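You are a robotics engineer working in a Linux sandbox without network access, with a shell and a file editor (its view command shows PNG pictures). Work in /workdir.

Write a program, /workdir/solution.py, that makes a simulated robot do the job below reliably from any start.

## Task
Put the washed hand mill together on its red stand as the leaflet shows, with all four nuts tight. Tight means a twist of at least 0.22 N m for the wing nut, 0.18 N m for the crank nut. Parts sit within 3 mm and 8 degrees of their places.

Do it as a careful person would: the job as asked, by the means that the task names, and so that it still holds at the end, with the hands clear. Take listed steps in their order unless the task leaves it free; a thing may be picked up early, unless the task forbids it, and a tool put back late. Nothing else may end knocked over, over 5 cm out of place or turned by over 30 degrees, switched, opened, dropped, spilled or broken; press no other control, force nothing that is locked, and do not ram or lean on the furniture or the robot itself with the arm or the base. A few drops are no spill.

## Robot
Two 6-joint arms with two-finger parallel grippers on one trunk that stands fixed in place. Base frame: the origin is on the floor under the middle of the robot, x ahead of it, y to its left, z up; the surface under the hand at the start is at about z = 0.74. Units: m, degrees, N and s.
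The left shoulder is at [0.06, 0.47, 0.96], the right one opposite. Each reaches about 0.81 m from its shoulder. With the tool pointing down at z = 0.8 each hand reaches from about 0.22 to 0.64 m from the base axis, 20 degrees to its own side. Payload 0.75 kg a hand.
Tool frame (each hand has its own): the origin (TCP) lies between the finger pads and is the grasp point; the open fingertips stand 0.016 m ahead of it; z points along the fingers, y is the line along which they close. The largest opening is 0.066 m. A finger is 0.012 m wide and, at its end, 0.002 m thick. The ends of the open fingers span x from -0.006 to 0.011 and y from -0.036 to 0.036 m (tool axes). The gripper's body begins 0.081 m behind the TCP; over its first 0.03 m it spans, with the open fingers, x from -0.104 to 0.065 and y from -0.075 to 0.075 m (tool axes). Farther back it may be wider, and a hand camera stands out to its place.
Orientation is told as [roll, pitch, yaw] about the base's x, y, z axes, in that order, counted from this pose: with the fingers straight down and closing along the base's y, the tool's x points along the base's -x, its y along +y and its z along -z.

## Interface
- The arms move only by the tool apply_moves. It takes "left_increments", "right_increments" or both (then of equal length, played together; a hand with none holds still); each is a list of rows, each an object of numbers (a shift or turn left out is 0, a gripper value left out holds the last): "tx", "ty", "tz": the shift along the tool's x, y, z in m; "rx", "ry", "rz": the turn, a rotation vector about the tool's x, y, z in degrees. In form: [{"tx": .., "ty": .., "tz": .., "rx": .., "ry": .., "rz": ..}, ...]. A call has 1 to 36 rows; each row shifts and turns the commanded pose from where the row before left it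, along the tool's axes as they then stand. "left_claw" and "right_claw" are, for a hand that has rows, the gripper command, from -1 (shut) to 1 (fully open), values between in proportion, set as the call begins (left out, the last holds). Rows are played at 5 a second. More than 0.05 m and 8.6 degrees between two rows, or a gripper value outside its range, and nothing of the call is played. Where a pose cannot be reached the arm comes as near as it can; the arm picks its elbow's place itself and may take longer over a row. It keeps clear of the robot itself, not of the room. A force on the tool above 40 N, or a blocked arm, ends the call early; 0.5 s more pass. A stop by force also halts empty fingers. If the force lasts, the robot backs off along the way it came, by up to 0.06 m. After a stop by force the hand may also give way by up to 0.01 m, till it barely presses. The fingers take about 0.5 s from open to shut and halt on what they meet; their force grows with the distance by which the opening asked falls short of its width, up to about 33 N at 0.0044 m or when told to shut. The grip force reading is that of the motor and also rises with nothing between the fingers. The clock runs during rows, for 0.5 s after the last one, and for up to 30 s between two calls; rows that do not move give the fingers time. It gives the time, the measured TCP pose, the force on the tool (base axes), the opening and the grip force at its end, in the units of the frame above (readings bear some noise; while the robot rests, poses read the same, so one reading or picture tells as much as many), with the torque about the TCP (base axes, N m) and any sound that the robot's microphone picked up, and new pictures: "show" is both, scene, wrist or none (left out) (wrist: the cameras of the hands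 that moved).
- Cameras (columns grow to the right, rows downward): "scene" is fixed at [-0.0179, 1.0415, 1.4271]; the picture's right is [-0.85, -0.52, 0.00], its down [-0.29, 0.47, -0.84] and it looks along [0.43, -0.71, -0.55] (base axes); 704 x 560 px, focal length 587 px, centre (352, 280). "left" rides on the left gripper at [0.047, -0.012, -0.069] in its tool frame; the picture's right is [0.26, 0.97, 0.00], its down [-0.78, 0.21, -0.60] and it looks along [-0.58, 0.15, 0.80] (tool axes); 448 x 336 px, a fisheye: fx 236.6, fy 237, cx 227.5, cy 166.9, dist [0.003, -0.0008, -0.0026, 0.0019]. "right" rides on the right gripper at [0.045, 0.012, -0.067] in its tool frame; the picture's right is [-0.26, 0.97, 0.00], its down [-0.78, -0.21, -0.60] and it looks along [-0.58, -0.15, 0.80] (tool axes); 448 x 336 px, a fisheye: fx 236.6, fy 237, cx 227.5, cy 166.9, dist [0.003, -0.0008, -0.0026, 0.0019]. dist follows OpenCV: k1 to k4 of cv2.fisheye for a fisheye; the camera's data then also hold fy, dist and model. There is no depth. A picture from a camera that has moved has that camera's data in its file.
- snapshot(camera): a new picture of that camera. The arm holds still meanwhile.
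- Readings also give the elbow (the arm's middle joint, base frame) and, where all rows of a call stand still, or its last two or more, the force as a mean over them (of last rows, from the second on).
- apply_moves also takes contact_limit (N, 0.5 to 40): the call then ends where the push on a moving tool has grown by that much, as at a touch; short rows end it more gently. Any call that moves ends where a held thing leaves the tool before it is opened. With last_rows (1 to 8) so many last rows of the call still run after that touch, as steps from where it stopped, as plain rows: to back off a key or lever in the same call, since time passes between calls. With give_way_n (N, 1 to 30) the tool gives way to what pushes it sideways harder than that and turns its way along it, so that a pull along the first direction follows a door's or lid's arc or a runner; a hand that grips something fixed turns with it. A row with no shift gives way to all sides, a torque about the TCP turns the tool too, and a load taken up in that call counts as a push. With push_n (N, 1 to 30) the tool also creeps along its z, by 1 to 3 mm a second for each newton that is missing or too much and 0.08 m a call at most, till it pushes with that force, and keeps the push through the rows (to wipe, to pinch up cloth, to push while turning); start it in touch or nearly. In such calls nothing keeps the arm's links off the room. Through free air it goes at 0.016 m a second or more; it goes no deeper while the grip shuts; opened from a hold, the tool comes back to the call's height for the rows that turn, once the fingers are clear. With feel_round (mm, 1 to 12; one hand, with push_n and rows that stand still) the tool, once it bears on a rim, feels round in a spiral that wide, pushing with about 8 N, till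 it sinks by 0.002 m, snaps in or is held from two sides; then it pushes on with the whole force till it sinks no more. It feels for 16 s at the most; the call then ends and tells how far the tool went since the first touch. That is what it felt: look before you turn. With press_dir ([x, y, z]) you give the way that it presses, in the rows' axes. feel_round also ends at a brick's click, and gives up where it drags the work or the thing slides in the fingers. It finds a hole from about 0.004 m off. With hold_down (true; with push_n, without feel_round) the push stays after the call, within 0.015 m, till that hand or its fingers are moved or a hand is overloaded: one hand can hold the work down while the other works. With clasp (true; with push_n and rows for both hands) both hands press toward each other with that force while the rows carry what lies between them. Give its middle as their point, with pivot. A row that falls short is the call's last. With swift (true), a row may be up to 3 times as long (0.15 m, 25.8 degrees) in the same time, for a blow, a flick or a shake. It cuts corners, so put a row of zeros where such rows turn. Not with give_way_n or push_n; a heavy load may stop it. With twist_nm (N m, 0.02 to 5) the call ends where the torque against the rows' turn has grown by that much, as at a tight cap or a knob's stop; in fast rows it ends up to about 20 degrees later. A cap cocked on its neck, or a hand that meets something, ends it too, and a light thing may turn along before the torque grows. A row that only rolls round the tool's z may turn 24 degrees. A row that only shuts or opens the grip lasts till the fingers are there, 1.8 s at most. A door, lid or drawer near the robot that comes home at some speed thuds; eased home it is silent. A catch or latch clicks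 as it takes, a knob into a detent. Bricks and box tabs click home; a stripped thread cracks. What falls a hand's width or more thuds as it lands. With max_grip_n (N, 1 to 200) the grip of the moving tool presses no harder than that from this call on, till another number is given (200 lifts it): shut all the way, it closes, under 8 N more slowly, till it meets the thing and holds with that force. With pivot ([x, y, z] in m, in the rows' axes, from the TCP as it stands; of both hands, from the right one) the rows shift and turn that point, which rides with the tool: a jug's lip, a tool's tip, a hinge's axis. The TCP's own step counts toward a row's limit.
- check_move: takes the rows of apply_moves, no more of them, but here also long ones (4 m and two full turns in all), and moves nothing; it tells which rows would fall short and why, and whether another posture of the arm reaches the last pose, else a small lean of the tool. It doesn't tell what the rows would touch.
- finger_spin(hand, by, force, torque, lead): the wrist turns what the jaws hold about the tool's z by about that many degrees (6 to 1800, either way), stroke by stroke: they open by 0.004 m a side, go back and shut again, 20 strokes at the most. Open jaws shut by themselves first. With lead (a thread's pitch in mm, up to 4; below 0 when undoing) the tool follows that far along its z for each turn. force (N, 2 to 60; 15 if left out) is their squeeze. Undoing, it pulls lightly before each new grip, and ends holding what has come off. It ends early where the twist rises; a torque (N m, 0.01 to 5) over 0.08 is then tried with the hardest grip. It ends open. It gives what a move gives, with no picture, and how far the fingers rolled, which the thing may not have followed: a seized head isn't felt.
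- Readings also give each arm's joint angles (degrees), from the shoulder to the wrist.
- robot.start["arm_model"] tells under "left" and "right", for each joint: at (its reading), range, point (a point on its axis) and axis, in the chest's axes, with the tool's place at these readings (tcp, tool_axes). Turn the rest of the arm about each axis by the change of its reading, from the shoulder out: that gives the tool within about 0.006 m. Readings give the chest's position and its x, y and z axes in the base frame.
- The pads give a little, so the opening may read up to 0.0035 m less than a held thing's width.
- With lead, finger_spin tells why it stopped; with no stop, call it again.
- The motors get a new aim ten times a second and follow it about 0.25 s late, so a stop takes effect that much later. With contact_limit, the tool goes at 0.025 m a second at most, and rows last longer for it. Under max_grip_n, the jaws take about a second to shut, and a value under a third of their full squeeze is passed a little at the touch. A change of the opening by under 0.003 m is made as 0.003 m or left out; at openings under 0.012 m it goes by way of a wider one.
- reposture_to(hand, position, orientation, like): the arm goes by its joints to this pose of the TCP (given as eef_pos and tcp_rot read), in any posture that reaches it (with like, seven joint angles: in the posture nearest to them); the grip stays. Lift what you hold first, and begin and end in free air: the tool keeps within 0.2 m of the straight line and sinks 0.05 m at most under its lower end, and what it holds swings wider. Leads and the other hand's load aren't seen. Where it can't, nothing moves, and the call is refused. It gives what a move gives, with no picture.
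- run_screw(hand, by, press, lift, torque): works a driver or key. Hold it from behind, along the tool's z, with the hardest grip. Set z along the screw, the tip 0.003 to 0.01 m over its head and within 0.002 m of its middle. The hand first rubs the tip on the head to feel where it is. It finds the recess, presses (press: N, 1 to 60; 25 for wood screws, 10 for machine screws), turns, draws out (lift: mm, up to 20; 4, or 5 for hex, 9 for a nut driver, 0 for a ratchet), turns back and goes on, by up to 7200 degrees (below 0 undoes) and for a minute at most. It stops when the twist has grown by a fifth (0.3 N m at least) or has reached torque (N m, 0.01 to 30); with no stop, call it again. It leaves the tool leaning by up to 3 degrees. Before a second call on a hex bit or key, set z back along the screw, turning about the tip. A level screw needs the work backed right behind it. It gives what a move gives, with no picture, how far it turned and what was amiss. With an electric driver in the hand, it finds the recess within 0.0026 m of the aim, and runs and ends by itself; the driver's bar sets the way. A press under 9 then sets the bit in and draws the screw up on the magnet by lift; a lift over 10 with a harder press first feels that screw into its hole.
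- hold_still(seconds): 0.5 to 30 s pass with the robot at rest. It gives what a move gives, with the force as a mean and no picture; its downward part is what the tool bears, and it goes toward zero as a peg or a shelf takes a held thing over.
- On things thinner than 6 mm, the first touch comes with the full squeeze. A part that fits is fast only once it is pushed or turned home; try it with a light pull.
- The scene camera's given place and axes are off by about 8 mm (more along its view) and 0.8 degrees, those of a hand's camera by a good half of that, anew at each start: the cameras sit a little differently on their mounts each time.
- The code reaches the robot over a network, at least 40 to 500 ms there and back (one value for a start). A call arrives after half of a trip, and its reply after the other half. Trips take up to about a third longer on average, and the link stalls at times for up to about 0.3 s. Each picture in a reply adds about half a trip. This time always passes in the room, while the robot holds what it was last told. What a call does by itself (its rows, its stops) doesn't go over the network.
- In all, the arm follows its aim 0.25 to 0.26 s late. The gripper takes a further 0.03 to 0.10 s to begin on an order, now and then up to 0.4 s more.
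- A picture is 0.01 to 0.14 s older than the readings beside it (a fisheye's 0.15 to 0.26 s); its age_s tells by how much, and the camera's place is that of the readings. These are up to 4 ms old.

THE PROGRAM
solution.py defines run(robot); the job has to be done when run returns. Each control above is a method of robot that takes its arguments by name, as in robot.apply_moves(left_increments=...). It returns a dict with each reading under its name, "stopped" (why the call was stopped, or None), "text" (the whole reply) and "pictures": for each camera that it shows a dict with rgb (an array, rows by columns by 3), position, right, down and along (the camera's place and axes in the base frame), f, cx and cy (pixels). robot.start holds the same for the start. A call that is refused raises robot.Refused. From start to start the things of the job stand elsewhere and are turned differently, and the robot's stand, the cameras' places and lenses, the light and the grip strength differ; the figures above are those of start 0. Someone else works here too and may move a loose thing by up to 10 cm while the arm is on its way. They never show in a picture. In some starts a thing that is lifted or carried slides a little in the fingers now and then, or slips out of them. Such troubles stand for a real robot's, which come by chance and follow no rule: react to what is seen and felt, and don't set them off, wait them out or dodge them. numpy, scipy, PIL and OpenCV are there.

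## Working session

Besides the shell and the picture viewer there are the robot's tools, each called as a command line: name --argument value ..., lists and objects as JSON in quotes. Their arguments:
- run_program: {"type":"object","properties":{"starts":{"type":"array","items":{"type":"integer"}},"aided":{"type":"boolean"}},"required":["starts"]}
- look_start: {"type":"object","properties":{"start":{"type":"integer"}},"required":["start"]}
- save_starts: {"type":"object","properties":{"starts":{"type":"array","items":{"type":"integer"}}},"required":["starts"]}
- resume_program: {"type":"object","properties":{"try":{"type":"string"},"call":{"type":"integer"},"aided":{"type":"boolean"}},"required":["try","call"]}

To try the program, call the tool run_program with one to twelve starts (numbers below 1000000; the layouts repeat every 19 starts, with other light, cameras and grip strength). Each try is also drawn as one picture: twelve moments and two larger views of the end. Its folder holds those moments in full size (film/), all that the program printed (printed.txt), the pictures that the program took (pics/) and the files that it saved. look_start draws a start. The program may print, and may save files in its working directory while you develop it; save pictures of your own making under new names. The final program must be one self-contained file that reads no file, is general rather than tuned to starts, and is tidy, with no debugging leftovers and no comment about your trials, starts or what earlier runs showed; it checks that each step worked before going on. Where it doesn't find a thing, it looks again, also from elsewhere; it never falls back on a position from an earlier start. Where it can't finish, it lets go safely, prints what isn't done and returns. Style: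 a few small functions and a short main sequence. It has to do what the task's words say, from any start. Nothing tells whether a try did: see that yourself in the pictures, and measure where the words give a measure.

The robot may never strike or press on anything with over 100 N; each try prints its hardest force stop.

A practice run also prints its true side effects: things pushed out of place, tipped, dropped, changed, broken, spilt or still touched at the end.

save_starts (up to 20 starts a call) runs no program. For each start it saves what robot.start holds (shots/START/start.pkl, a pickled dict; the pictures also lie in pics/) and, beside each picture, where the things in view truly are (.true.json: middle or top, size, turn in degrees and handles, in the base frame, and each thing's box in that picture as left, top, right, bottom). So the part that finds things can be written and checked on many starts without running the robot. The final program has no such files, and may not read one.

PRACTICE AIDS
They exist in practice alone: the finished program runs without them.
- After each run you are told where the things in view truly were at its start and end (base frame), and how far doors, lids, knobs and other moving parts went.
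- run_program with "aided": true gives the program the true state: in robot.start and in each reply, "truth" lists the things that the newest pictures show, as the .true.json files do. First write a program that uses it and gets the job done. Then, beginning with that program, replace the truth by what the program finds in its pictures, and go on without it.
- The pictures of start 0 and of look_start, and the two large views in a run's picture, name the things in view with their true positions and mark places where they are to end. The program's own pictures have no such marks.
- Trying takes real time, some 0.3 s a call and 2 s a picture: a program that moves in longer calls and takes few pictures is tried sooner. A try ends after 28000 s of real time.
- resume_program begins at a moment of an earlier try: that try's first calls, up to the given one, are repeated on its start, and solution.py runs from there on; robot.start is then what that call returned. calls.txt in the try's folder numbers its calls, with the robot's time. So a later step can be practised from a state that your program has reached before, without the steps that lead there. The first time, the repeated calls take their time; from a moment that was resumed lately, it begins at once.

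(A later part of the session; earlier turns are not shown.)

```bash
cd /workdir && cat src/i_bench.py
```

```text
# ---------------------------------------------------------------- looking, taking and putting down

SEARCH_ORDER = ('hopper', 'eared plate', 'round plate', 'guard', 'crank', 'sweeper', 'crank nut', 'block', 'bush',
                'spacer', 'auger', 'wing nut', 'buffer')
COUNTS = {'spacer': 3, 'buffer': 3, 'wing nut': 3}
HEAVY, HEAVY_REACH = ('round plate', 'eared plate'), 0.615
AS_TAKEN, IN_FINGERS = spread(1, 0.5, 0.3, 0.3, 0.2, 3), spread(0.3, 0.1, 0.2, 0.1, 0.3, 0.3)
AS_MEASURED, AS_SLIPPED = spread(1, 1, 0.1, 0.1, 0.1, 1), spread(0.7, 0.2, 0.5, 0.3, 2, 0.5)


def posture(arm, bearing, reach, height, out=0, side=0, roll=0):
    """Joint angles for a hand held over the table; degrees count toward the arm's own side."""
    return unchain(turn(bearing * DEG * arm.outward) @ shift(reach, 0, height - arm.shoulder[2, 3])
                   @ turn(side * DEG * arm.outward, 0) @ turn(np.pi - out * DEG, 1) @ turn(roll * DEG * arm.outward))


def parking(arm):
    return posture(arm, 30, 0.3, 1.05)


def riding_points(arm, *gaps):
    """Points on the hand, at these openings or its present one, and on what it holds."""
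    points = hand_points(*gaps or [arm.gap])
    if arm.load:
        skin = arm.load.shape.skin
        points = np.vstack([points, carry(inv(arm.hold), skin[::len(skin) // 700])])
    return points


class Bench:
    """The two arms and all that is known about the table. `mill` lists the stand and what is already on it,
    `keep_off` holds the heights of obstacles that have no model, `table` marks the table top and `ground` the
    part of it where the parts were laid out."""

    def __init__(self, robot):
        self.arms = [Arm(robot, 'right'), Arm(robot, 'left')]
        self.things, self.mill, self.table, self.ground = [], [], None, None
        self.keep_off = np.zeros(CELLS, np.float32)

    def others(self, *things):
        return [other for other in self.things if other not in things]

    def near(self, thing):
        return [other for other in self.others(thing)
                if norm(other.centre - thing.centre) < other.shape.radius + thing.shape.radius + 0.1]

    def terrain(self, *without):
        return Terrain(self.others(*without), self.keep_off)

    def above(self, arm, pose, least, points, room=4 * MM):
        """The lowest pose, at least so far straight over this one, that leaves room for the riding points."""
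        poses = np.array([shift(z=rise) @ pose for rise in np.arange(0, 0.24, 3 * MM)])
        poses = poses[:max(np.cumprod(arm.reachable(arm.joints(poses))).sum(), 1)]
        clear = self.terrain(arm.load).arm_room(arm, np.nan_to_num(arm.joints(poses)), points) > room
        clear[:int(least / (3 * MM))], clear[-1] = False, True
        return poses[clear.argmax()]

    def withdraw(self, arm, least):
        """Lifts a hand straight up until it is free to move on."""
        points = riding_points(arm) if arm.load else riding_points(arm, arm.gap, OPENING)
        pose = self.above(arm, arm.tool(), least, points, (11 if arm.load else 7) * MM)
        for _ in range(3):
            if arm.tool()[2, 3] < pose[2, 3] - 3.5 * MM:
                arm.glide(pose, 6 * MM if arm.load else 10 * MM)

    def move(self, arm, q, gap=None, **options):
        """Takes an arm, and what it holds, over everything to a posture. An empty hand sets its opening."""
        if not arm.reachable(q):
            raise Blocked(f'the {arm.side} arm cannot reach that far')
        path = route(arm, q, self.terrain(arm.load), riding_points(arm, gap or arm.gap))
        pace = 40 if not arm.load else 6 if arm.load.name in HEAVY else 20
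        arm.follow(path, pace * MM, claw=gap and claw(gap), **{'rest': 2, **options})

    def travel(self, arm, pose, gap=None, **options):
        """The same to a pose of the tool, once the other arm is out of the way."""
        for other in self.arms:
            if other is not arm and abs(other.q - parking(other)).max() > 6 * DEG:
                self.move(other, parking(other))
        self.move(arm, arm.joints(pose), gap, **options)

    def view_from(self, arm, pose):
        self.travel(arm, pose, OPENING, rest=3, show='wrist')
        return View(arm)

    def peek(self, point, radius, count):
        """Takes pictures of a place from several sides."""
        arm = min(self.arms, key=lambda arm: norm(arm.shoulder[:3, 3] - point))
        poses = np.array([shift(*point) @ turn(side) @ turn(np.pi - tilt, 1) @ turn(roll - side)
                          @ shift(-8 * MM, 0, -away) for away in 50 * MM + np.array([1.2, 2, 3, 4.5]) * radius
                          for side in arm.bearing(point) + np.arange(-90, 181, 45) * DEG
                          for tilt in np.array([4, 18, 32, 46, 58]) * DEG for roll in np.arange(0, 360, 45) * DEG])
        costs = strain(arm.joints(poses)) + slant(poses) ** 2 + 8 * norm(poses[:, :3, 3] - point, axis=1)
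        poses, costs = poses[np.isfinite(costs)], costs[np.isfinite(costs)]
        if not len(poses):
            return []
        room = self.terrain().arm_room(arm, arm.joints(poses), hand_points(0, OPENING / 2, OPENING)[::2])
        costs[room < 15 * MM] = np.inf
        sights, views = unit((poses @ arm.mount)[:, :3, 3] - point), []
        for _ in range(count + 3):
            if len(views) == count or not np.isfinite(costs).any():
                break
            k = np.argmin(costs + 0.15 * abs(arm.joints(poses) - arm.q).max(1))
            with suppress(Blocked):
                views.append(self.view_from(arm, poses[k]))
            costs = costs + 4 * np.clip(1 - norm(sights - sights[k], axis=1) / 0.7, 0, 1)
        return views

    def close_up(self, name, point, count=2):
        return self.peek(point, np.clip(SHAPES[name].radius, 20 * MM, 60 * MM), count)

    def survey(self):
        """Takes pictures of the whole table."""
        views = []
        for arm, bearings in zip(self.arms, ((8, -10, -27, -44, -61), (35, 12, -11, -34, -57))):
            for stop in ([(a, 0.33, 0.97, -12, 0, 0) for a in bearings]
                         + [(a, 0.53, 0.98, 12, 0, 155) for a in bearings[::-1]]
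                         + [(a - 12, 0.42, 0.98, 8, 15, 80) for a in bearings[:3]]
                         + [(bearings[3], 0.5, 0.98, 20, 10, 60), (bearings[4] + 8, 0.5, 0.98, 20, -10, -60)]
                         + [(a + 8, 0.38, 1.02, 0, -18, -90) for a in bearings[3:0:-1]]):
                with suppress(Blocked):
                    views.append(self.view_from(arm, arm.tool(posture(arm, *stop))))
        return views

    def area(self):
        return (X > 0.22) & (X < 0.8) & (clearance(self.keep_off == 0) > 16 * MM)

    def explore(self):
        """Calibrates the arms, then finds the stand, the leaflet and the parts."""
        for _ in range(3):
            views = self.survey()
            calibrate(self.arms, views)
            search = Search(views, self.area())
            self.mill = [stand for _, stand in search.find('stand', 1, [])]
            if self.mill:
                break
        else:
            raise Missing('the stand is nowhere to be seen')
        self.things, parts = list(self.mill), []
        for name in SEARCH_ORDER:
            if name == 'crank':
                self.keep_off = leaflet_heights(views, self.things)
                search.area = self.area()
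            found = search.find(name, COUNTS.get(name, 1), self.things)
            if name == 'bush' and not (found and found[0][0] > SURE):
                found = search.find(name, 1, self.things, fallen=True)
            shaft = [(merit, Thing('shaft', thing.pose @ shift(z=4 * MM))) for merit, thing in found if name == 'block']
            parts = best_apart(parts + found + shaft)
            self.things = self.mill + [thing for _, thing in parts]
        self.ground = hull(height_map(self.things))
        self.table = hull(self.ground | table_top(views))

    def search(self, name, known, spot=None):
        """Finds a thing that is not among the known ones: round a spot if one is given, then all over the table."""
        for reach in [0.3] * (spot is not None) + [None, None]:
            area, found = (clearance(self.table) > 10 * MM) & (self.keep_off < 40 * MM), []
            if reach:
                area &= np.hypot(X - spot[0], Y - spot[1]) < reach
            views = self.peek(np.r_[spot[:2], TABLE + 20 * MM], 0.08, 5) if reach else self.survey()
            for _ in range(5 if reach else 10) if views else []:
                point = sighting(views, name, known, self.keep_off, area)
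                close = self.close_up(name, point, 3) or nearest_views(views, point) or views[:3]
                found = best_apart([*found, tumbled(name, close, point, known, self.keep_off)])
                if found[0][0] > SURE - 0.05:
                    break
                views, area = views + close[1:], area & (np.hypot(X - point[0], Y - point[1]) > 22 * MM)
            if found and found[0][0] > LIKELY + 0.03:
                return found[0][1]
        raise Missing(f'the {name} is nowhere to be seen')

    def loose(self, name):
        """A part of this name that is not yet on the mill."""
        if not any(thing.name == name for thing in self.others(*self.mill)):
            self.things.append(self.search(name, self.things))
        return next(thing for thing in self.others(*self.mill) if thing.name == name)

    def measure(self, thing):
        """Fixes the pose of a loose thing from close by, and tells whether it is there."""
        views, others, pose = self.close_up(thing.name, thing.centre), self.near(thing), thing.pose
        if thing.name in ('round plate', 'auger', 'shaft'):
            adjust(thing, views, spread(2, 2, 1, 0.1, 0.1, 5), others)
            best_turn(thing, views, others, range(0, 60, 12))
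        merit = weigh(thing, views, others, height_map(others))
        if LIKELY < merit < SURE - 0.08:
            better, fallen = tumbled(thing.name, views, thing.centre, others, self.keep_off)
            thing.pose = fallen.pose if better > merit + 0.08 else thing.pose
        thing.pose = thing.pose if merit > LIKELY else pose
        return merit > LIKELY

    def holder(self, thing):
        return next((arm for arm in self.arms if arm.load is thing), None)

    def locate(self, thing):
        """Measures a loose thing, wherever it has got to."""
        if self.holder(thing):
            self.see_load(self.holder(thing))
        elif not self.measure(thing):
            thing.pose = self.search(thing.name, self.others(thing), thing.centre).pose
            if not self.measure(thing):
                raise Trouble(f'the {thing.name} cannot be made out')

    def see_load(self, arm, leeway=IN_FINGERS):
        """Looks how the load lies in the fingers: as before, unless it fits much better as having slid or swung."""
        view, thing = arm.look(), arm.load
        if not arm.holds(arm.grip):
            raise Trouble(f'the {thing.name} has slipped from the fingers')
        tool = arm.tool(view.q)
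        thing.pose = before = tool @ inv(arm.grasp)
        pinch, others, trials = tool @ arm.grip.pinch, self.near(thing), []
        move, support = fit([thing], [view], pinch, leeway, others)
        arm.hold = inv(move @ before) @ tool
        drops = [0] if leeway is AS_TAKEN else range(0, 37 if thing.name == 'shaft' else 7, 3)
        for drop, swing in itertools.product(drops, range(-15, 16, 5)):
            slip = shift(z=-drop * MM) @ pinch @ turn(swing * DEG, 1) @ inv(pinch)
            move, better = fit([Thing(thing.name, slip @ before)], [view], pinch, AS_SLIPPED, others)
            trials.append((support + 0.12 - better, inv(move @ slip @ before) @ tool))
        cost, slipped = min(trials, key=cheapest)
        if cost < 0:
            arm.hold = arm.grasp = slipped
        thing.pose = tool @ inv(arm.hold)
        return view

    def see_mill(self, views, point, others, drift=0.5):
        """Corrects the place of the whole mill, as it appears from where these pictures were taken."""
        leeway = spread(drift, drift, drift / 5, 0.003, 0.003, 0.05)
        move, _ = fit(self.mill, views, shift(*point), leeway, others, 4)
        for thing in self.mill:
            thing.pose = move @ thing.pose
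        return move

    def take(self, thing, plan):
        """Pinches a thing as planned, and lifts it. A heavy one far out is first drawn in to where the arm bears it."""
        if self.holder(thing):
            return
        arm, grip, pose = plan.arm, plan.grip, thing.pose @ plan.hold
        tips, skin = carry(pose, TIP * UP), thing.skin
        rise = skin[norm((skin - tips)[:, :2], axis=1) < 35 * MM, 2].max() - tips[2]
        self.travel(arm, self.above(arm, pose, rise + 12 * MM, hand_points(plan.gap)), plan.gap)
        move, support = fit([thing], [arm.look()], shift(*thing.centre), AS_MEASURED, self.near(thing))
        if support < 0.25:
            raise Trouble(f'the {thing.name} is not where it was')
        thing.pose = move @ thing.pose
        pose = thing.pose @ plan.hold
        arm.settle(self.above(arm, pose, rise + 7 * MM, hand_points(plan.gap), -np.inf), 1.5 * MM, 3 * MM)
        arm.glide(shift(z=1.5 * MM) @ pose)
        arm.settle(pose, 1.4 * MM, 1.1 * MM)
        if not arm.shut(grip):
            raise Trouble(f'the fingers have missed the {thing.name}')
        centring = carry(inv(arm.tool()) @ pose, grip.pinch[:3, 3])[1] * arm.tool()[:3, 1] * (1, 1, 0)
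        arm.load, arm.grip, arm.source, arm.doubt = thing, grip, thing.pose, 2.0
        arm.hold = arm.grasp = inv(shift(*-centring) @ thing.pose) @ arm.tool()
        self.see_load(arm, AS_TAKEN)
        arm.grasp = arm.hold
        out = (thing.centre - arm.shoulder[:3, 3]) * (1, 1, 0)
        if thing.name in HEAVY and norm(out) > HEAVY_REACH + 10 * MM:
            arm.glide(shift(*(HEAVY_REACH * unit(out) - out + 12 * MM * UP)) @ arm.tool(), free=False)
        self.withdraw(arm, 30 * MM)
        self.see_load(arm)
        self.withdraw(arm, 0)

    def let_go(self, arm, rest, rise):
        """Opens the hand, counts on the load to come to rest at a pose, and leaves it."""
        arm.open(arm.grip.release)
        arm.load.pose, arm.load, arm.doubt = rest, None, 2.0
        self.withdraw(arm, rise)

    def set_down(self, arm, goal, rest):
        """Carries the load to a goal, and lets it go there."""
        self.travel(arm, self.above(arm, goal @ arm.hold, 25 * MM, riding_points(arm)))
        self.see_load(arm)
        arm.glide(shift(z=4 * MM) @ goal @ arm.hold)
        arm.glide(shift(z=-1.5 * MM) @ goal @ arm.hold, free=False)
        self.let_go(arm, rest, 30 * MM)

    def landing(self, arm):
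        """The pose of the load if it came straight down on what is under it."""
        pose = arm.tool() @ inv(arm.hold)
        skin = carry(pose, arm.load.shape.skin)
        return shift(z=min((TABLE + height_map(self.others(arm.load))[cells(skin)] - skin[:, 2]).max(), 0)) @ pose

    def recover(self):
        """Gets the hands clear after a trouble. They keep what they still hold."""
        for arm in self.arms:
            with suppress(Trouble):
                if arm.load and not arm.shut(arm.grip):
                    arm.load.pose, arm.load = self.landing(arm), None
                if abs(arm.q - parking(arm)).max() > 6 * DEG:
                    if not arm.load:
                        arm.open(arm.gap + 12 * MM)
                    self.withdraw(arm, 20 * MM)

    def empty_hands(self, keep=None):
        """Takes what the hands still hold back to where it came from, or else lowers it onto what is under it."""
        for arm in [arm for arm in self.arms if arm.load is not keep]:
            if arm.load:
                with self.attempt():
                    self.set_down(arm, arm.source, arm.source)
            if arm.load:
                with suppress(Trouble):
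                    arm.glide(self.landing(arm) @ arm.hold, free=False)
                self.let_go(arm, arm.tool() @ inv(arm.hold), 30 * MM)

    @contextmanager
    def attempt(self):
        """Goes on after a trouble, with the hands clear."""
        try:
            yield
        except Trouble as trouble:
            print(f'Starting over, as {trouble}.')
            self.recover()

    def park(self):
        for arm in self.arms:
            self.move(arm, parking(arm))
```

```bash
cd /workdir && cat src/f_fit.py src/e_models.py; cat dev/ed.py; cat dev/sol_dev.py
```

```text
# ---------------------------------------------------------------- fitting models to pictures

def spread(x, y, z, rx, ry, rz):
    """How far a pose may be off, given in millimetres and degrees."""
    return np.array([x * MM, y * MM, z * MM, rx * DEG, ry * DEG, rz * DEG])


def visible_edges(things, view, others):
    """Points on the things' edges that a view shows, their directions and their weights."""
    samples = []
    for thing in things:
        some = thing.shape.outline(carry(inv(thing.pose), view.eye))
        samples.append(np.c_[carry(thing.pose, thing.shape.points[some]),
                             thing.shape.tangents[some] @ thing.pose[:3, :3].T, thing.shape.weights[some]])
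    samples = np.vstack(samples)
    samples = samples[view.shows(samples[:, :3], [*view.fingers, *things, *others])]
    return samples[:, :3], samples[:, 3:6], samples[:, 6]


def edge_peaks(view, pixels, normals, reach):
    """Along each normal: the distances at which the picture has an edge across it, and how clear each is."""
    steps = np.arange(-reach, reach + 0.1, 0.5)
    gx, gy = [view.sample(g, pixels[:, None] + steps[:, None] * normals[:, None]) / 32 for g in view.gradients]
    nx, ny = normals.T[..., None, None]
    strength = np.maximum(norm(gx * nx + gy * ny, axis=2) - 0.7 * norm(gx * ny - gy * nx, axis=2), 0)
    a, b, c = strength[:, :-2], strength[:, 1:-1], strength[:, 2:]
    peak = (b > a) & (b >= c)
    offsets = steps[1:-1] + peak * 0.25 * (a - c) / np.minimum(a - 2 * b + c, -1e-6)
    return offsets, peak * b * b / (b * b + 36) * np.sqrt(np.minimum(b, 40) / 20)


def edge_rows(view, points, tangents, frame, reach):
    """How the edges move across themselves in the picture as `frame` moves, and the peaks near them."""
    pixels = view.project(points)
    normals = unit(view.project(points + 0.1 * MM * tangents) - pixels)[:, ::-1] * (1, -1)
    push = ((view.project(points + 1e-5 * frame[:3, :3].T[:, None]) - pixels) * normals).sum(2).T / 1e-5
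    return np.c_[push, np.cross(carry(inv(frame), points), push)], *edge_peaks(view, pixels, normals, reach)


def fit(things, views, frame, leeway, others=(), reach=6):
    """The motion of things as one, with `leeway` in the axes of `frame`, that lays their edges on those in the
    pictures, and the share of their edges that the pictures then bear out."""
    seen = [(view, *visible_edges(things, view, others)) for view in views]
    seen = [entry for entry in seen if len(entry[1]) > 5]
    if not seen:
        return np.eye(4), 0.0
    weights, state = np.concatenate([entry[3] for entry in seen]), np.zeros(6)
    for blurs in np.geomspace(reach / 2, 0.6, 12).reshape(3, 4):
        move = frame @ motion(state) @ inv(frame)
        rows = [edge_rows(view, carry(move, points), tangents @ move[:3, :3].T, move @ frame, round(2 * blurs[0]) + 1)
                for view, points, tangents, _ in seen]
        slope, offsets, clear = map(np.concatenate, zip(*rows))
        step = np.zeros(6)
        for blur in np.repeat(blurs, 2):
            pull = clear * np.exp(-0.5 * ((offsets - (slope @ step)[:, None]) / blur) ** 2)
            total = pull.sum(1)
            trust = weights * total / (total + 0.15)
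            aim = (pull * offsets).sum(1) / (total + 1e-9)
            step = np.linalg.solve(slope.T * trust @ slope + np.diag(leeway ** -2),
                                   slope.T @ (trust * aim) - state / leeway ** 2)
        state = between(np.eye(4), motion(state) @ motion(step))
    return frame @ motion(state) @ inv(frame), trust.sum() / weights.sum()


def adjust(thing, views, leeway, others=(), reach=6):
    """Fits one thing, with `leeway` about its middle and in the base's axes."""
    move, support = fit([thing], views, shift(*thing.centre), leeway, others, reach)
    thing.pose = move @ thing.pose
    return support


# ---------------------------------------------------------------- the mill and the gripper

POST = 82
WING = [(7.4, 2.1), (17.8, 9), (19.3, 19.5), (18, 22), (10.7, 22), (6.7, 10.5)]
CHUTE = slab([(-100, 28), (-52, 47), (-52, 61), (-100, 42.5)], 1)
FINGER = loft([[(x0, y0, z), (x1, y0, z), (x1, y1, z), (x0, y1, z)] for x0, x1, y0, y1, z in [
    (-3, 8, 0, 2, 16), (-24, 28, 4.5, 22, -42), (-24, 28, 5, 26, -52), (-16, 20, 6, 28, -57), (-16, 20, 7, 30, -75)]])
SHAPES = {
    'finger': Shape(FINGER, step=4 * MM),
    'thumb': Shape(FINGER * (1, -1, 1), step=4 * MM),
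    'stand': Shape(lathe((13, 0), (102, 0), (102, 8), (64, 8), (64, 44), (51.5, 44), (51.5, 50), (13, 50), count=72),
                   *around(lathe((0, 8), (11.5, 8), (11.5, 60), (4, 60), (4, 114), (0, 114), at=(POST, 0), count=18),
                           0, 120, 240),
                   *around(lathe((0, 8), (6.2, 8), (6.2, 13), (0, 13), at=(86, 0), count=12), 60, 150, 210, 300),
                   slab([(-100, 28), (-52, 47), (-52, 49), (-100, 30)], 16.5),
                   CHUTE + (0, 17.5, 0), CHUTE - (0, 17.5, 0)),
    'block': Shape(box(-23, 77, 22, 0, 30), lathe((13, 29), (13.1, 29), (13.1, 30.1), (13, 30.1), at=(52, 0)),
                   box(-44.3, -23, 11, 0, 3), box(77, 98.3, 11, 0, 3)),
    'bush': Shape(lathe((7.45, 0), (11.7, 0), (11.7, 18), (17, 18), (17, 28), (7.45, 28))),
    'shaft': Shape(lathe((0, 0), (6.4, 0), (6.4, 26), (14, 26), (14, 29), (7.5, 29, 6), (7.5, 139, 6), (4.7, 139, 6),
                         (4.7, 151, 6), (4, 151), (4, 163), (0, 163))),
    'sweeper': Shape(lathe((8.7, 11, 6), (16, 11), (16, 23), (8.7, 23, 6)),
                     *around(box(20, 49, 2, 0, 16), 30, 150, 270), *around(box(15, 21, 2, 12, 15.9), 30, 150, 270)),
    'round plate': Shape(lathe((8.9, 0, 6), (48, 0), (48, 7.3), (15.6, 7.3), (15.6, 18), (8.9, 18, 6), count=48)),
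    'auger': Shape(lathe((8.5, 0, 6), (15, 0), (15, 40), (8.5, 40, 6))),
    'guard': Shape(loft(around(np.array([(54, 0, 0), (58, 0, 0), (58, 0, 40), (54, 0, 40)]),
                               *np.linspace(-157, 157, 48)))),
    'spacer': Shape(lathe((5.1, 0), (9, 0), (9, 26), (5.1, 26))),
    'eared plate': Shape(lathe((24, 0), (50, 0), (50, 7), (29, 7), (29, 19), (24, 19), count=48),
                         *around(lathe((5.3, 0), (12, 0), (12, 7), (5.3, 7), at=(POST, 0), count=24), 0, 120, 240),
                         *around(box(48, 73, 7.7, 0, 7), 0, 120, 240)),
    'buffer': Shape(lathe((5.1, 0), (10.75, 0), (10.75, 9), (5.1, 9))),
    'wing nut': Shape(lathe((5, 0), (8.9, 0), (8.9, 12), (5, 12), count=24),
                      *around(slab(WING, 2), 0, 180), step=1.5 * MM),
    'hopper': Shape(lathe((30, 0), (33, 0), (33, 12), (56, 70), (53, 70), (30, 12), count=48)),
    'crank': Shape(lathe((5.8, 0, 6), (13, 0), (13, 13.5), (5.8, 13.5, 6)), box(11, 96, 6.7, 0, 5.5),
                   lathe((0, 5.5), (6, 5.5), (12.7, 37), (8, 58), (0, 60), at=(89.5, 0), count=24)),
    'crank nut': Shape(lathe((4.1, 0), (10.6, 0), (10.6, 5.8), (15.3, 5.8), (15.3, 18), (4.1, 18))),
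}
RED, BRASS, IRON, STEEL = (0.7, 0.0, -0.8), (0.14, 0.65, -0.6), (-0.14, -0.3, -0.5), (-0.14, -0.28, -0.1)
COLOURS = {'stand': RED, 'block': STEEL, 'shaft': STEEL, 'hopper': RED, 'eared plate': IRON, 'round plate': IRON,
           'guard': BRASS, 'crank': RED, 'sweeper': (-0.5, 0.1, -0.6), 'crank nut': (-0.6, -0.8, -0.3),
           'auger': STEEL, 'bush': BRASS, 'spacer': BRASS, 'buffer': (-0.06, -0.17, -1.1), 'wing nut': STEEL}
PERIODS = {'stand': 360, 'block': 360, 'shaft': 60, 'eared plate': 120, 'round plate': 60, 'guard': 360,
           'crank': 360, 'sweeper': 120, 'auger': 60, 'wing nut': 180}


def fingers(tool, gap):
    return [Thing('finger', tool @ shift(y=gap / 2)), Thing('thumb', tool @ shift(y=-gap / 2))]
def sub(p,a,b,n=1):
    s=open(p).read(); assert s.count(a)>=1,(p,a); open(p,'w').write(s.replace(a,b) if n==0 else s.replace(a,b,n))
def cut(p,a,b,new):
    s=open(p).read(); i=s.index(a); j=s.index(b,i) if b else len(s); open(p,'w').write(s[:i]+new+s[j:])
A,B,C,D,E,F,G,H,I,J=sorted(__import__('glob').glob('/workdir/src/*.py'))[:10]
exec(open('/workdir/dev/harness.py').read())
run=guarded(run,8000,1700)
```

```bash
cd /workdir && cat src/g_find.py
```

```text
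# ---------------------------------------------------------------- finding things

SURE, LIKELY = 0.58, 0.4
REVERSIBLE = ('spacer', 'buffer', 'auger', 'guard')
PLAINNESS = {'block': 0.01, 'shaft': 0.01, 'stand': 0.1}
CELL, CORNER, CELLS = 2 * MM, np.array([0.1, -0.85]), (420, 950)
X, Y = np.indices(CELLS) * CELL + CORNER[:, None, None]


def cells(points):
    """The map cells that points lie over."""
    return tuple(np.clip(((points[..., i] - CORNER[i]) / CELL + 0.5).astype(int), 0, CELLS[i] - 1) for i in (0, 1))


def disc(radius):
    return cv2.getStructuringElement(cv2.MORPH_ELLIPSE, (2 * radius + 1,) * 2)


def height_map(things):
    heights = np.zeros(CELLS, np.float32)
    for thing in things:
        skin = thing.skin
        np.maximum.at(heights, cells(skin), (skin[:, 2] - TABLE).astype(np.float32))
    return heights


def hull(mask):
    points = cv2.convexHull(np.argwhere(mask)[:, ::-1].astype(np.int32))
    return cv2.fillConvexPoly(np.zeros(CELLS, np.uint8), points, 1) > 0


def clearance(free):
    """Each cell's distance from the nearest one that is not free."""
    return cv2.distanceTransform(free.astype(np.uint8), cv2.DIST_L2, 5) * CELL


def mosaic(views, level):
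    """The mean colour that the views see at each cell, at a height over the table."""
    total = np.zeros(CELLS + (4,), np.float32)
    for view in views:
        window = tuple(slice(max(c - 170, 0), min(c + 170, n)) for c, n in zip(cells(view.eye), CELLS))
        points = np.dstack([X[window], Y[window], np.full(X[window].shape, TABLE + level)])
        colour = view.sample(view.colours, view.project(points))
        weight = (colour[..., 3] > 0.99) * (view.eye[2] - TABLE) ** 3 / norm(points - view.eye, axis=2) ** 5
        total[window] += colour * weight[..., None]
    return np.where(total[..., 3:] > 0.01, total[..., :3] / (total[..., 3:] + 1e-9), np.float32(9))


def likeness(colours, name):
    """From 0 for the table's colour or any other to 1 for that of the named thing."""
    scale = np.array([0.06, 0.08, 0.45], np.float32)
    colours, own = colours / scale, np.array(COLOURS[name], np.float32) / scale
    share = np.clip(colours @ own / (own @ own), 0, 1.5)
    stray = norm(colours - share[..., None] * own, axis=-1) / (1 + 0.1 * norm(own))
    return np.minimum(share, 1) * np.exp(-0.5 * stray ** 2)


def resting_poses(shape):
    """The ways in which a shape can lie on the table, rolled about its x axis; upright comes first."""
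    poses = turn(np.arange(0, 360, 2) * DEG, 0) @ shift(*-shape.centre)
    depth = -(poses[:, 2, :3] @ shape.skin[::3].T).min(1) - poses[:, 2, 3]
    stable = [k for k in range(91) if depth[k] <= np.roll(depth, 8 - k)[:17].min()]
    return [shift(z=TABLE + depth[k]) @ poses[k] for k in [0, *(k for k in stable if k > 10)]]


def stencil(shape, pose):
    """Weights for the cells round a thing, positive on its lower faces and negative beside it, and their height."""
    reach = int(shape.radius / CELL) + 6
    top, skin = np.zeros((2 * reach + 1,) * 2, np.float32), carry(pose, shape.skin)
    np.maximum.at(top, tuple(np.round(skin[:, :2].T / CELL).astype(int) + reach), skin[:, 2] - TABLE + 1e-5)
    level = 0.75 * np.percentile(top[top > 0], 10)
    own, body = (top > 0) & (top < level + 24 * MM), (top > 0).astype(np.uint8)
    beside = cv2.dilate(body, disc(4)) > cv2.dilate(body, disc(1))
    return (own / own.sum() - 1.1 * beside / beside.sum()).astype(np.float32), level


def nearest_views(views, point, count=6):
    views = [view for view in views if view.shows(point[None], view.fingers)[0]]
    return sorted(views, key=lambda view: norm(view.eye - point))[:count]


def leaflet_heights(views, things):
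    """The heights of the leaflet, which leans back from its foot behind the stand."""
    colours, x, y = mosaic(views, 0), X - things[0].pose[0, 3], Y - things[0].pose[1, 3]
    area = (x > 0.12) & (abs(y) < 0.5) & (height_map(things) == 0)
    paper = (colours[..., 1] < -0.14) & (colours[..., 2] > -0.5) & area
    paper = cv2.morphologyEx(paper.astype(np.uint8), cv2.MORPH_OPEN, disc(2))
    outlines, foot = cv2.findContours(paper, cv2.RETR_EXTERNAL, cv2.CHAIN_APPROX_SIMPLE)[0], np.zeros(CELLS, np.uint8)
    outlines = [outline for outline in outlines if cv2.arcLength(outline, True) * CELL > 0.3]
    if outlines:
        cv2.fillConvexPoly(foot, cv2.convexHull(np.vstack(outlines)), 1)
    behind = np.maximum.accumulate(cv2.dilate(foot, np.ones((5, 31), np.uint8)), 0)
    return np.minimum(np.cumsum(behind, 0) * CELL * 1.8, 0.28).astype(np.float32)


def table_top(views):
    """The cells that the table covers."""
    bare = cv2.morphologyEx(wooden(mosaic(views, 0)), cv2.MORPH_OPEN, disc(3))
    _, labels, sizes, _ = cv2.connectedComponentsWithStats(bare)
    return hull(labels == 1 + sizes[1:, cv2.CC_STAT_AREA].argmax())


def colour_share(thing, views, others):
    """How much of what the views show of a thing has its colour."""
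    skin, shares = thing.skin[::len(thing.shape.skin) // 300], []
    for view in views:
        shown = skin[view.shows(skin, [*view.fingers, thing, *others])]
        if len(shown):
            shares += list(likeness(view.sample(view.colours, view.project(shown))[:, :3], thing.name))
    return np.mean(shares) if shares else 0.0


def weigh(thing, views, others, heights):
    """Fits a thing that may be some millimetres off, and tells how well the pictures then bear it out.
    It may tilt only where it lies on its side or over something else."""
    adjust(thing, views, spread(4, 4, 2, 0.1, 0.1, 10), others)
    loose = lean(thing.pose) % np.pi > 10 * DEG or heights[cells(thing.skin)].any()
    tilt = min(1.2 * MM / thing.shape.radius ** 2, 4) if loose else 0.02
    support = adjust(thing, views, spread(2, 2, 2, tilt, tilt, 5), others, 3)
    return support * min(colour_share(thing, views, others) / PLAINNESS.get(thing.name, 0.25), 1)


def best_fit(thing, views, others, motions, leeway, enough=1):
    """Fits a thing from several motions in its own frame, until one is borne out well enough, and keeps the best."""
    best = (-1, thing.pose)
    for pose in thing.pose @ np.array(motions):
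        move, support = fit([Thing(thing.name, pose)], views, pose, leeway, others, 4)
        best = max(best, (support, move @ pose), key=itemgetter(0))
        if support > enough:
            break
    support, thing.pose = best
    return support


def best_turn(thing, views, others, degrees, leeway=spread(1, 1, 0.3, 0.1, 0.1, 6)):
    """Turns a thing about its own axis to whichever of these angles the pictures bear out best."""
    return best_fit(thing, views, others, turn(np.radians(degrees)), leeway)


def best_apart(found):
    """Things with their merits, best first, without those that stand in the place of a better one."""
    found = sorted(found, key=lambda entry: -entry[0])
    return [(merit, thing) for k, (merit, thing) in enumerate(found)
            if all(norm(thing.centre - better.centre) > 14 * MM for _, better in found[:k])]


class Search:
    """Looks for things in a set of views: first by their colour as seen from above, then by their edges."""

    def __init__(self, views, area):
        self.views, self.area, self.mosaics = views, area, {}

    def hints(self, name, rest, free):
        """Likely poses of a thing that lies in this way, with their scores."""
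        shape = SHAPES[name]
        level = round(stencil(shape, rest)[1] / (7 * MM))
        if level not in self.mosaics:
            self.mosaics[level] = mosaic(self.views, level * 7 * MM)
        like = likeness(self.mosaics[level], name) * free
        period = PERIODS.get(name, 1) if abs(rest[2, 2]) > 0.99 else 360
        best, yaws = np.zeros(CELLS, np.float32), np.zeros(CELLS)
        for yaw in np.arange(0, period * DEG, min(15 * DEG, 8 * MM / shape.radius)):
            score = cv2.filter2D(like, -1, stencil(shape, turn(yaw) @ rest)[0], borderType=cv2.BORDER_CONSTANT)
            yaws[score > best] = yaw
            best = np.maximum(best, score)
        peaks = map(tuple, np.argwhere((best == cv2.dilate(best, disc(5))) & (best > 0.06)))
        return [(best[c], shift(*(CORNER + np.array(c) * CELL)) @ turn(yaws[c]) @ rest) for c in peaks]

    def trials(self, name, pose, others, heights):
        """The thing fitted from a hint: as it is, turned where its colour hides its turn, and perched on something."""
        thing = Thing(name, pose)
        views = nearest_views(self.views, thing.centre)
        others = [other for other in others if norm(other.centre - thing.centre) < 0.25]
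        if name == 'stand':
            weigh(thing, views, others, heights)
            best_turn(thing, views[:3], others, range(0, 120, 10))
            best_turn(thing, views, others, (0, 120, 240))
        if name == 'auger':
            adjust(thing, views, spread(4, 4, 2, 0.1, 0.1, 10), others)
            best_turn(thing, views, others, (0, 20, 40))
        second = pose @ shift(x=54 * MM) @ turn(np.pi) if name == 'block' else shift(z=8 * MM) @ pose
        for thing in (thing, Thing(name, second)):
            merit = weigh(thing, views, others, heights)
            yield merit * np.mean(thing.skin[:, 2] - TABLE > heights[cells(thing.skin)] - 3 * MM) ** 2, thing

    def find(self, name, count, others, fallen=False):
        """Up to `count` things of one name that are not among the others, with their merits."""
        alike = [other for other in others if likeness(np.array(COLOURS[other.name]), name) > 0.4]
        heights = height_map(others)
        free = self.area & (heights < 12 * MM) & (cv2.dilate(height_map(alike), disc(2)) == 0)
        rests = resting_poses(SHAPES[name])
        rests = rests[:len(rests) - (name in REVERSIBLE)] if fallen else rests[name == 'wing nut':][:1]
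        hints = sorted((hint for rest in rests for hint in self.hints(name, rest, free)), key=lambda hint: -hint[0])
        found = []
        for _, pose in hints[:count + 30]:
            for merit, thing in self.trials(name, pose, others, heights):
                found.append((merit, thing))
                if merit > SURE:
                    break
            found = best_apart(found)
            if sum(merit > SURE for merit, _ in found) >= count and not fallen:
                break
        return [(merit, thing) for merit, thing in found[:count] if merit > LIKELY]


# ---------------------------------------------------------------- finding a thing that has fallen

SIGHT = 0.5


def unlike(thing, name):
    """Which points on a thing differ in colour from the named one. The stand has a steel floor and steel studs."""
    x, y, z = thing.shape.skin.T / MM
    steel = (thing.name == 'stand') & ((z > 62) | (z > 49) & (np.hypot(x, y) < 52))
    return likeness(np.where(steel[:, None], STEEL, COLOURS[thing.name]), name) < 0.4


def evidence(views, name, others, keep_off):
    """A function that tells how much points look like the named thing, by colour or by edges that nothing
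    explains, in those of the views where no known thing hides them or looks alike behind them."""
    def at(points):
        like, depth = np.moveaxis([view.sample(m, view.project(points)) for view, m in zip(views, maps)], -1, 0)
        away = np.array([norm(points - view.eye, axis=-1) for view in views])
        weight = (depth > away) * np.minimum(0.28 / away, 1) ** 2
        return (like * weight).sum(0) / (weight.sum(0) + 0.6)

    leaflet = np.dstack([X, Y, TABLE + keep_off / 2])[(keep_off > 10 * MM) & (keep_off < 0.28)]
    skins, maps = [(leaflet, False), *((other.skin, unlike(other, name)) for other in others)], []
    for view in views:
        depth = SIGHT * view.colours[..., 3]
        for skin, plain in skins:
            shown = view.shows(skin)
            reach = norm(skin - view.eye, axis=1) * plain
            np.minimum.at(depth, tuple(view.project(skin[shown]).astype(int).T[::-1]), reach[shown])
        edges = np.clip(norm(np.dstack(view.gradients), axis=2) / 250 - 0.6, 0, 1)
        edges = cv2.morphologyEx(edges * (cv2.erode(depth, disc(5)) == SIGHT), cv2.MORPH_CLOSE, disc(5))
        like = 0.7 * likeness(view.colours[..., :3], name) + 0.3 * edges
        maps.append(np.dstack([like, cv2.erode(depth, disc(2))]).astype(np.float32))
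    return at


def sighting(views, name, others, keep_off, area):
    """The place, on the table or on the known things, that looks most like the named thing."""
    at, ground = evidence(views, name, others, keep_off), np.dstack([X, Y, TABLE + height_map(others)])[::2, ::2]
    layers = np.array([at(ground + rise * MM * UP) for rise in (4, 12, 20, 28)]) * area[::2, ::2]
    score = cv2.GaussianBlur(layers.max(0) ** 2, (0, 0), min(SHAPES[name].radius / (8 * MM), 4))
    i, j = np.unravel_index(np.argmax((score + 1) * area[::2, ::2]), score.shape)
    return ground[i, j] + (4 + 8 * layers[:, i, j].argmax()) * MM * UP


def likely_poses(shape, at, point):
    """Poses near a point that climb from many orientations to the best evidence, each with whether it may tilt:
    first from the ways in which the shape rests on the table, then from any."""
    random = np.random.default_rng(0)
    skin = random.choice(shape.skin, 80) - shape.centre
    resting = np.concatenate([turn(np.arange(0, 360, 20) * DEG) @ rest for rest in resting_poses(shape)])
    groups = [(turns, 0, 6) for turns in resting[:, :3, :3].reshape(-1, 18, 3, 3)]
    for turns, loose, count in [*groups, (Rotation.random(150, random_state=0).as_matrix(), 1, 20)]:
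        centres, each = np.tile(point, (len(turns), 1)), np.arange(len(turns))
        for size in np.geomspace(1, 0.06, 30):
            steps = size * random.normal(size=(2, 10, len(turns), 3)) * (np.arange(10) > 0)[:, None, None]
            centres = point + np.clip(centres - point + 0.4 * shape.radius * steps[0], -shape.radius, shape.radius)
            spins = Rotation.from_rotvec(0.2 * steps[1].reshape(-1, 3) * (loose, loose, 1))
            turns = spins.as_matrix().reshape(10, -1, 3, 3) @ turns
            points = skin @ turns.swapaxes(2, 3) + centres[:, :, None]
            sunk = TABLE - points[..., 2].min(2, keepdims=True)
            lift = (np.maximum(sunk, 0) if loose else sunk) * UP
            scores = at(points + lift[:, :, None]).mean(2)
            centres, turns = (centres + lift)[scores.argmax(0), each], turns[scores.argmax(0), each]
        scores = scores.max(0)
        for _ in range(count):
            k = scores.argmax()
            yield motion(np.r_[centres[k], Rotation.from_matrix(turns[k]).as_rotvec()]) @ shift(*-shape.centre), loose
            scores -= norm(centres - centres[k], axis=1) / shape.radius + norm(turns - turns[k], axis=(1, 2)) < 0.5


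def tumbled(name, views, point, others, keep_off):
    """The best fit of a thing near a point, however it lies, and its merit."""
    others = [other for other in others if norm(other.centre - point) < other.shape.radius + 0.15]
    found, heights = [], height_map(others)
    for pose, loose in likely_poses(SHAPES[name], evidence(views, name, others, keep_off), point):
        thing, tilt = Thing(name, pose), 8 if loose else 0.01
        adjust(thing, views, spread(3, 3, 3, tilt, tilt, 8), others, 9)
        found.append((weigh(thing, views, others, heights) - 0.03 * loose, thing))
    merit, thing = best_apart(found)[0]
    if name in REVERSIBLE and lean(thing.pose) > 90 * DEG:
        thing.pose = thing.pose @ shift(z=2 * thing.shape.centre[2]) @ turn(np.pi, 0)
    return merit, thing
```

```bash
cd /workdir && cat dev/mock.py | head -120; cat tmp/ms.py; cat tmp/b2.py
```

```text
# runs the whole job on a kinematic mock with perfect sight
exec(open('/workdir/dev/rec.py').read()); load_src(globals())
import traceback,resource
V='-v' in sys.argv
def say(*a):
    s=' '.join(map(str,a))
    if V: print(s,flush=True)
    elif s.startswith('=='): print('|',s[11:14],end=' ')
    elif s.startswith('ready'): print(s.split(') ')[1].replace(' g0','').replace('slide ','d'),end=' ')
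    elif s.startswith('ferry'): print('f(%s %s)'%(s[6:9],' '.join(s.split(') ')[1].split()[:2])),end=' ')
    elif s.startswith('range'): print('r'+s[6:],end=' ')
    elif s.startswith('wrench'): print('w'+s[7]+s.split()[-1],end=' ')
    elif 'twist' not in s: print('\n   ',s,end=' ')
exec(open('/workdir/dev/trace.py').read())
class Mock:
    Refused=ZeroDivisionError
    def __init__(s,n):
        s.start=pickle.load(open(f'/workdir/shots/{n}/start.pkl','rb'))
        s.A={h:Arm(s,h) for h in('left','right')}; s.P={h:chain(a.order) for h,a in s.A.items()}; s.n=s.pics=s.rows=0; s.gap={h:0.066 for h in s.A}; s.side={h:np.zeros(6) for h in s.A}
    def apply_moves(s,**k):
        s.n+=1; r=dict(s.start,stopped=None,text=''); s.pics+='show' in k
        for h in s.P:
            rows=k.get(h+'_increments',[]); assert len(rows)<=36 and (rows or h+'_claw' not in k)
            for w in rows:
                v=rowvec(w); assert np.isfinite(v).all() and norm(v[:3])<=0.05 and (norm(v[3:])<=8.6*DEG or norm(v[3:5])<1e-6 and abs(v[5])<=24*DEG),v
                s.P[h]=s.P[h]@motion(v); s.rows+=1
            if h+'_claw' in k: assert -1<=k[h+'_claw']<=1; s.gap[h]=(k[h+'_claw']+1)*0.033
            q=unchain(s.P[h]); q=q-lead(q-lead(q)); assert np.isfinite(q).all(),'nan order'
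            T=s.A[h].shoulder@chain(q); r[h+'_eef_pos']=T[:3,3]; r[h+'_tcp_rot']=Rotation.from_matrix((T@turn(np.pi,1))[:3,:3]).as_euler('xyz',degrees=True)
            q=np.degrees(q); q[[0,3,5]]*=-s.A[h].outward; r[h+'_joint angles']=np.insert(q,2,0); r[h+'_finger_gap']=s.gap[h]
        if k.get('twist_nm')==0.15 and len(rows:=k.get('left_increments') or k['right_increments'])>3 and abs(rows[0]['rz'])<7.1:
            s.slow=getattr(s,'slow',0)+1
            if s.slow%3==0: r['stopped']='twist'
        return r
_lead=lead; lead=lambda q,side=0:_lead(q)
def shut(a,g): a.call([],3,claw=claw(g.width)); return True
Arm.shut=shut; Arm.twist=lambda a:1.0
class View:
    def __init__(s,a): s.q=a.q; s.arm=a
fit=lambda *a,**k:(np.eye(4),0.7); weigh=lambda *a:0.7
def best_turn(t,v,o,d,*a):
    if t.name=='crank': t.pose=shift(*t.pose[:3,3])@turn(heading(B.mill[0].pose)+CRANK_HEADING+(0 if getattr(t,'k',0) else 2.5)); t.k=1
feel_tight_=feel_tight; feel_tight=lambda *a:feel_tight_(*a) or True
def height_over_seat(b,s,t):
    if s.offset(b.mill,t)[0]>5*MM: return np.inf
    assert len(b.close_up(t.name,t.centre))==2; return s.offset(b.mill,t)[1]
def explore(b):
    global B; B=b; b.survey(); F,b.keep_off=pickle.load(open(f'/workdir/tmp/found{N}.pkl','rb')); b.things=[Thing(*f) for f in F]; b.mill=b.things[:1]; b.ground=hull(height_map(b.things)); b.table=cv2.dilate(b.ground.astype(np.uint8),disc(10))>0
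Bench.explore=explore
Bench.search=lambda b,name,known,spot=None:Thing(name,shift(0.416,-0.124,TABLE))
for N in [int(a) for a in sys.argv[1:] if a.isdigit()]:
    t0=time.time(); m=Mock(N); print('start',N,end=': ')
    try: run(m)
    except Exception: traceback.print_exc()
    print('    calls',m.n,'pics',m.pics,'rows',m.rows,'%.0fs'%(time.time()-t0),'rss',resource.getrusage(resource.RUSAGE_SELF).ru_maxrss//1024,flush=True)
import re
for f in 'AB':
    for s in open(f'/workdir/tmp/mock{f}.txt').read().split('start ')[1:]:
        p=s.split('|'); print(p[0].strip()[:40],'|'.join(x.strip() for x in p[1:] if x[1:4] in('swe','rou','gua','ear')),' '.join(re.findall(r' (r\d+)',s)),'OK' if 'put together' in s else 'BAD','!' * s.count('!!'))
exec(open('/workdir/dev/rec.py').read()); load_src(globals())
import glob,re
np.set_printoptions(precision=0,suppress=True)
for d in sorted(glob.glob('runs/029*')+glob.glob('runs/030*')):
    S=open(d+'/say.txt').read().splitlines(); ev=[]; w=''
    for i,l in enumerate(S):
        if '] wrench' in l: w=l.split('wrench')[1]
        if '] nut ' in l: h=float(l.split()[2])
        if '!! call' in l and 'torque grew' in l and 104.5<h<115: ev.append((int(l[1:l.index(']')]),w,h))
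    if not ev: continue
    L=readlog(d+'/log.pkl')
    for n,w,h in ev:
        r=L[n][2]; s=w.split()[0]; P=shift(*r[s+'_eef_pos']); P[:3,:3]=Rotation.from_euler('xyz',r[s+'_tcp_rot'],degrees=True).as_matrix(); P=P@turn(np.pi,1)
        st=pickle.load(open(max((f for f in glob.glob(d+'/ck_*.pkl') if int(re.search(r'ck_(\d+)',f)[1])<n),key=lambda f:int(re.search(r'ck_(\d+)',f)[1])),'rb'))
        e=st['arms'][s=='left']['error']; B=shift(0.06,0.47 if s=='left' else -0.47,0.96); T=B@motion(np.r_[e[12:],0])@chain(unchain(inv(B)@P)+e[:6])
        top=carry(inv(T)@st['things'][0][1],np.array([0,0,0.197]))/MM
        print(d[5:],n,w,h,top,'r %.0f az %.0f'%(norm(top[:2]),np.arctan2(top[1],top[0])/DEG))
    del L
```

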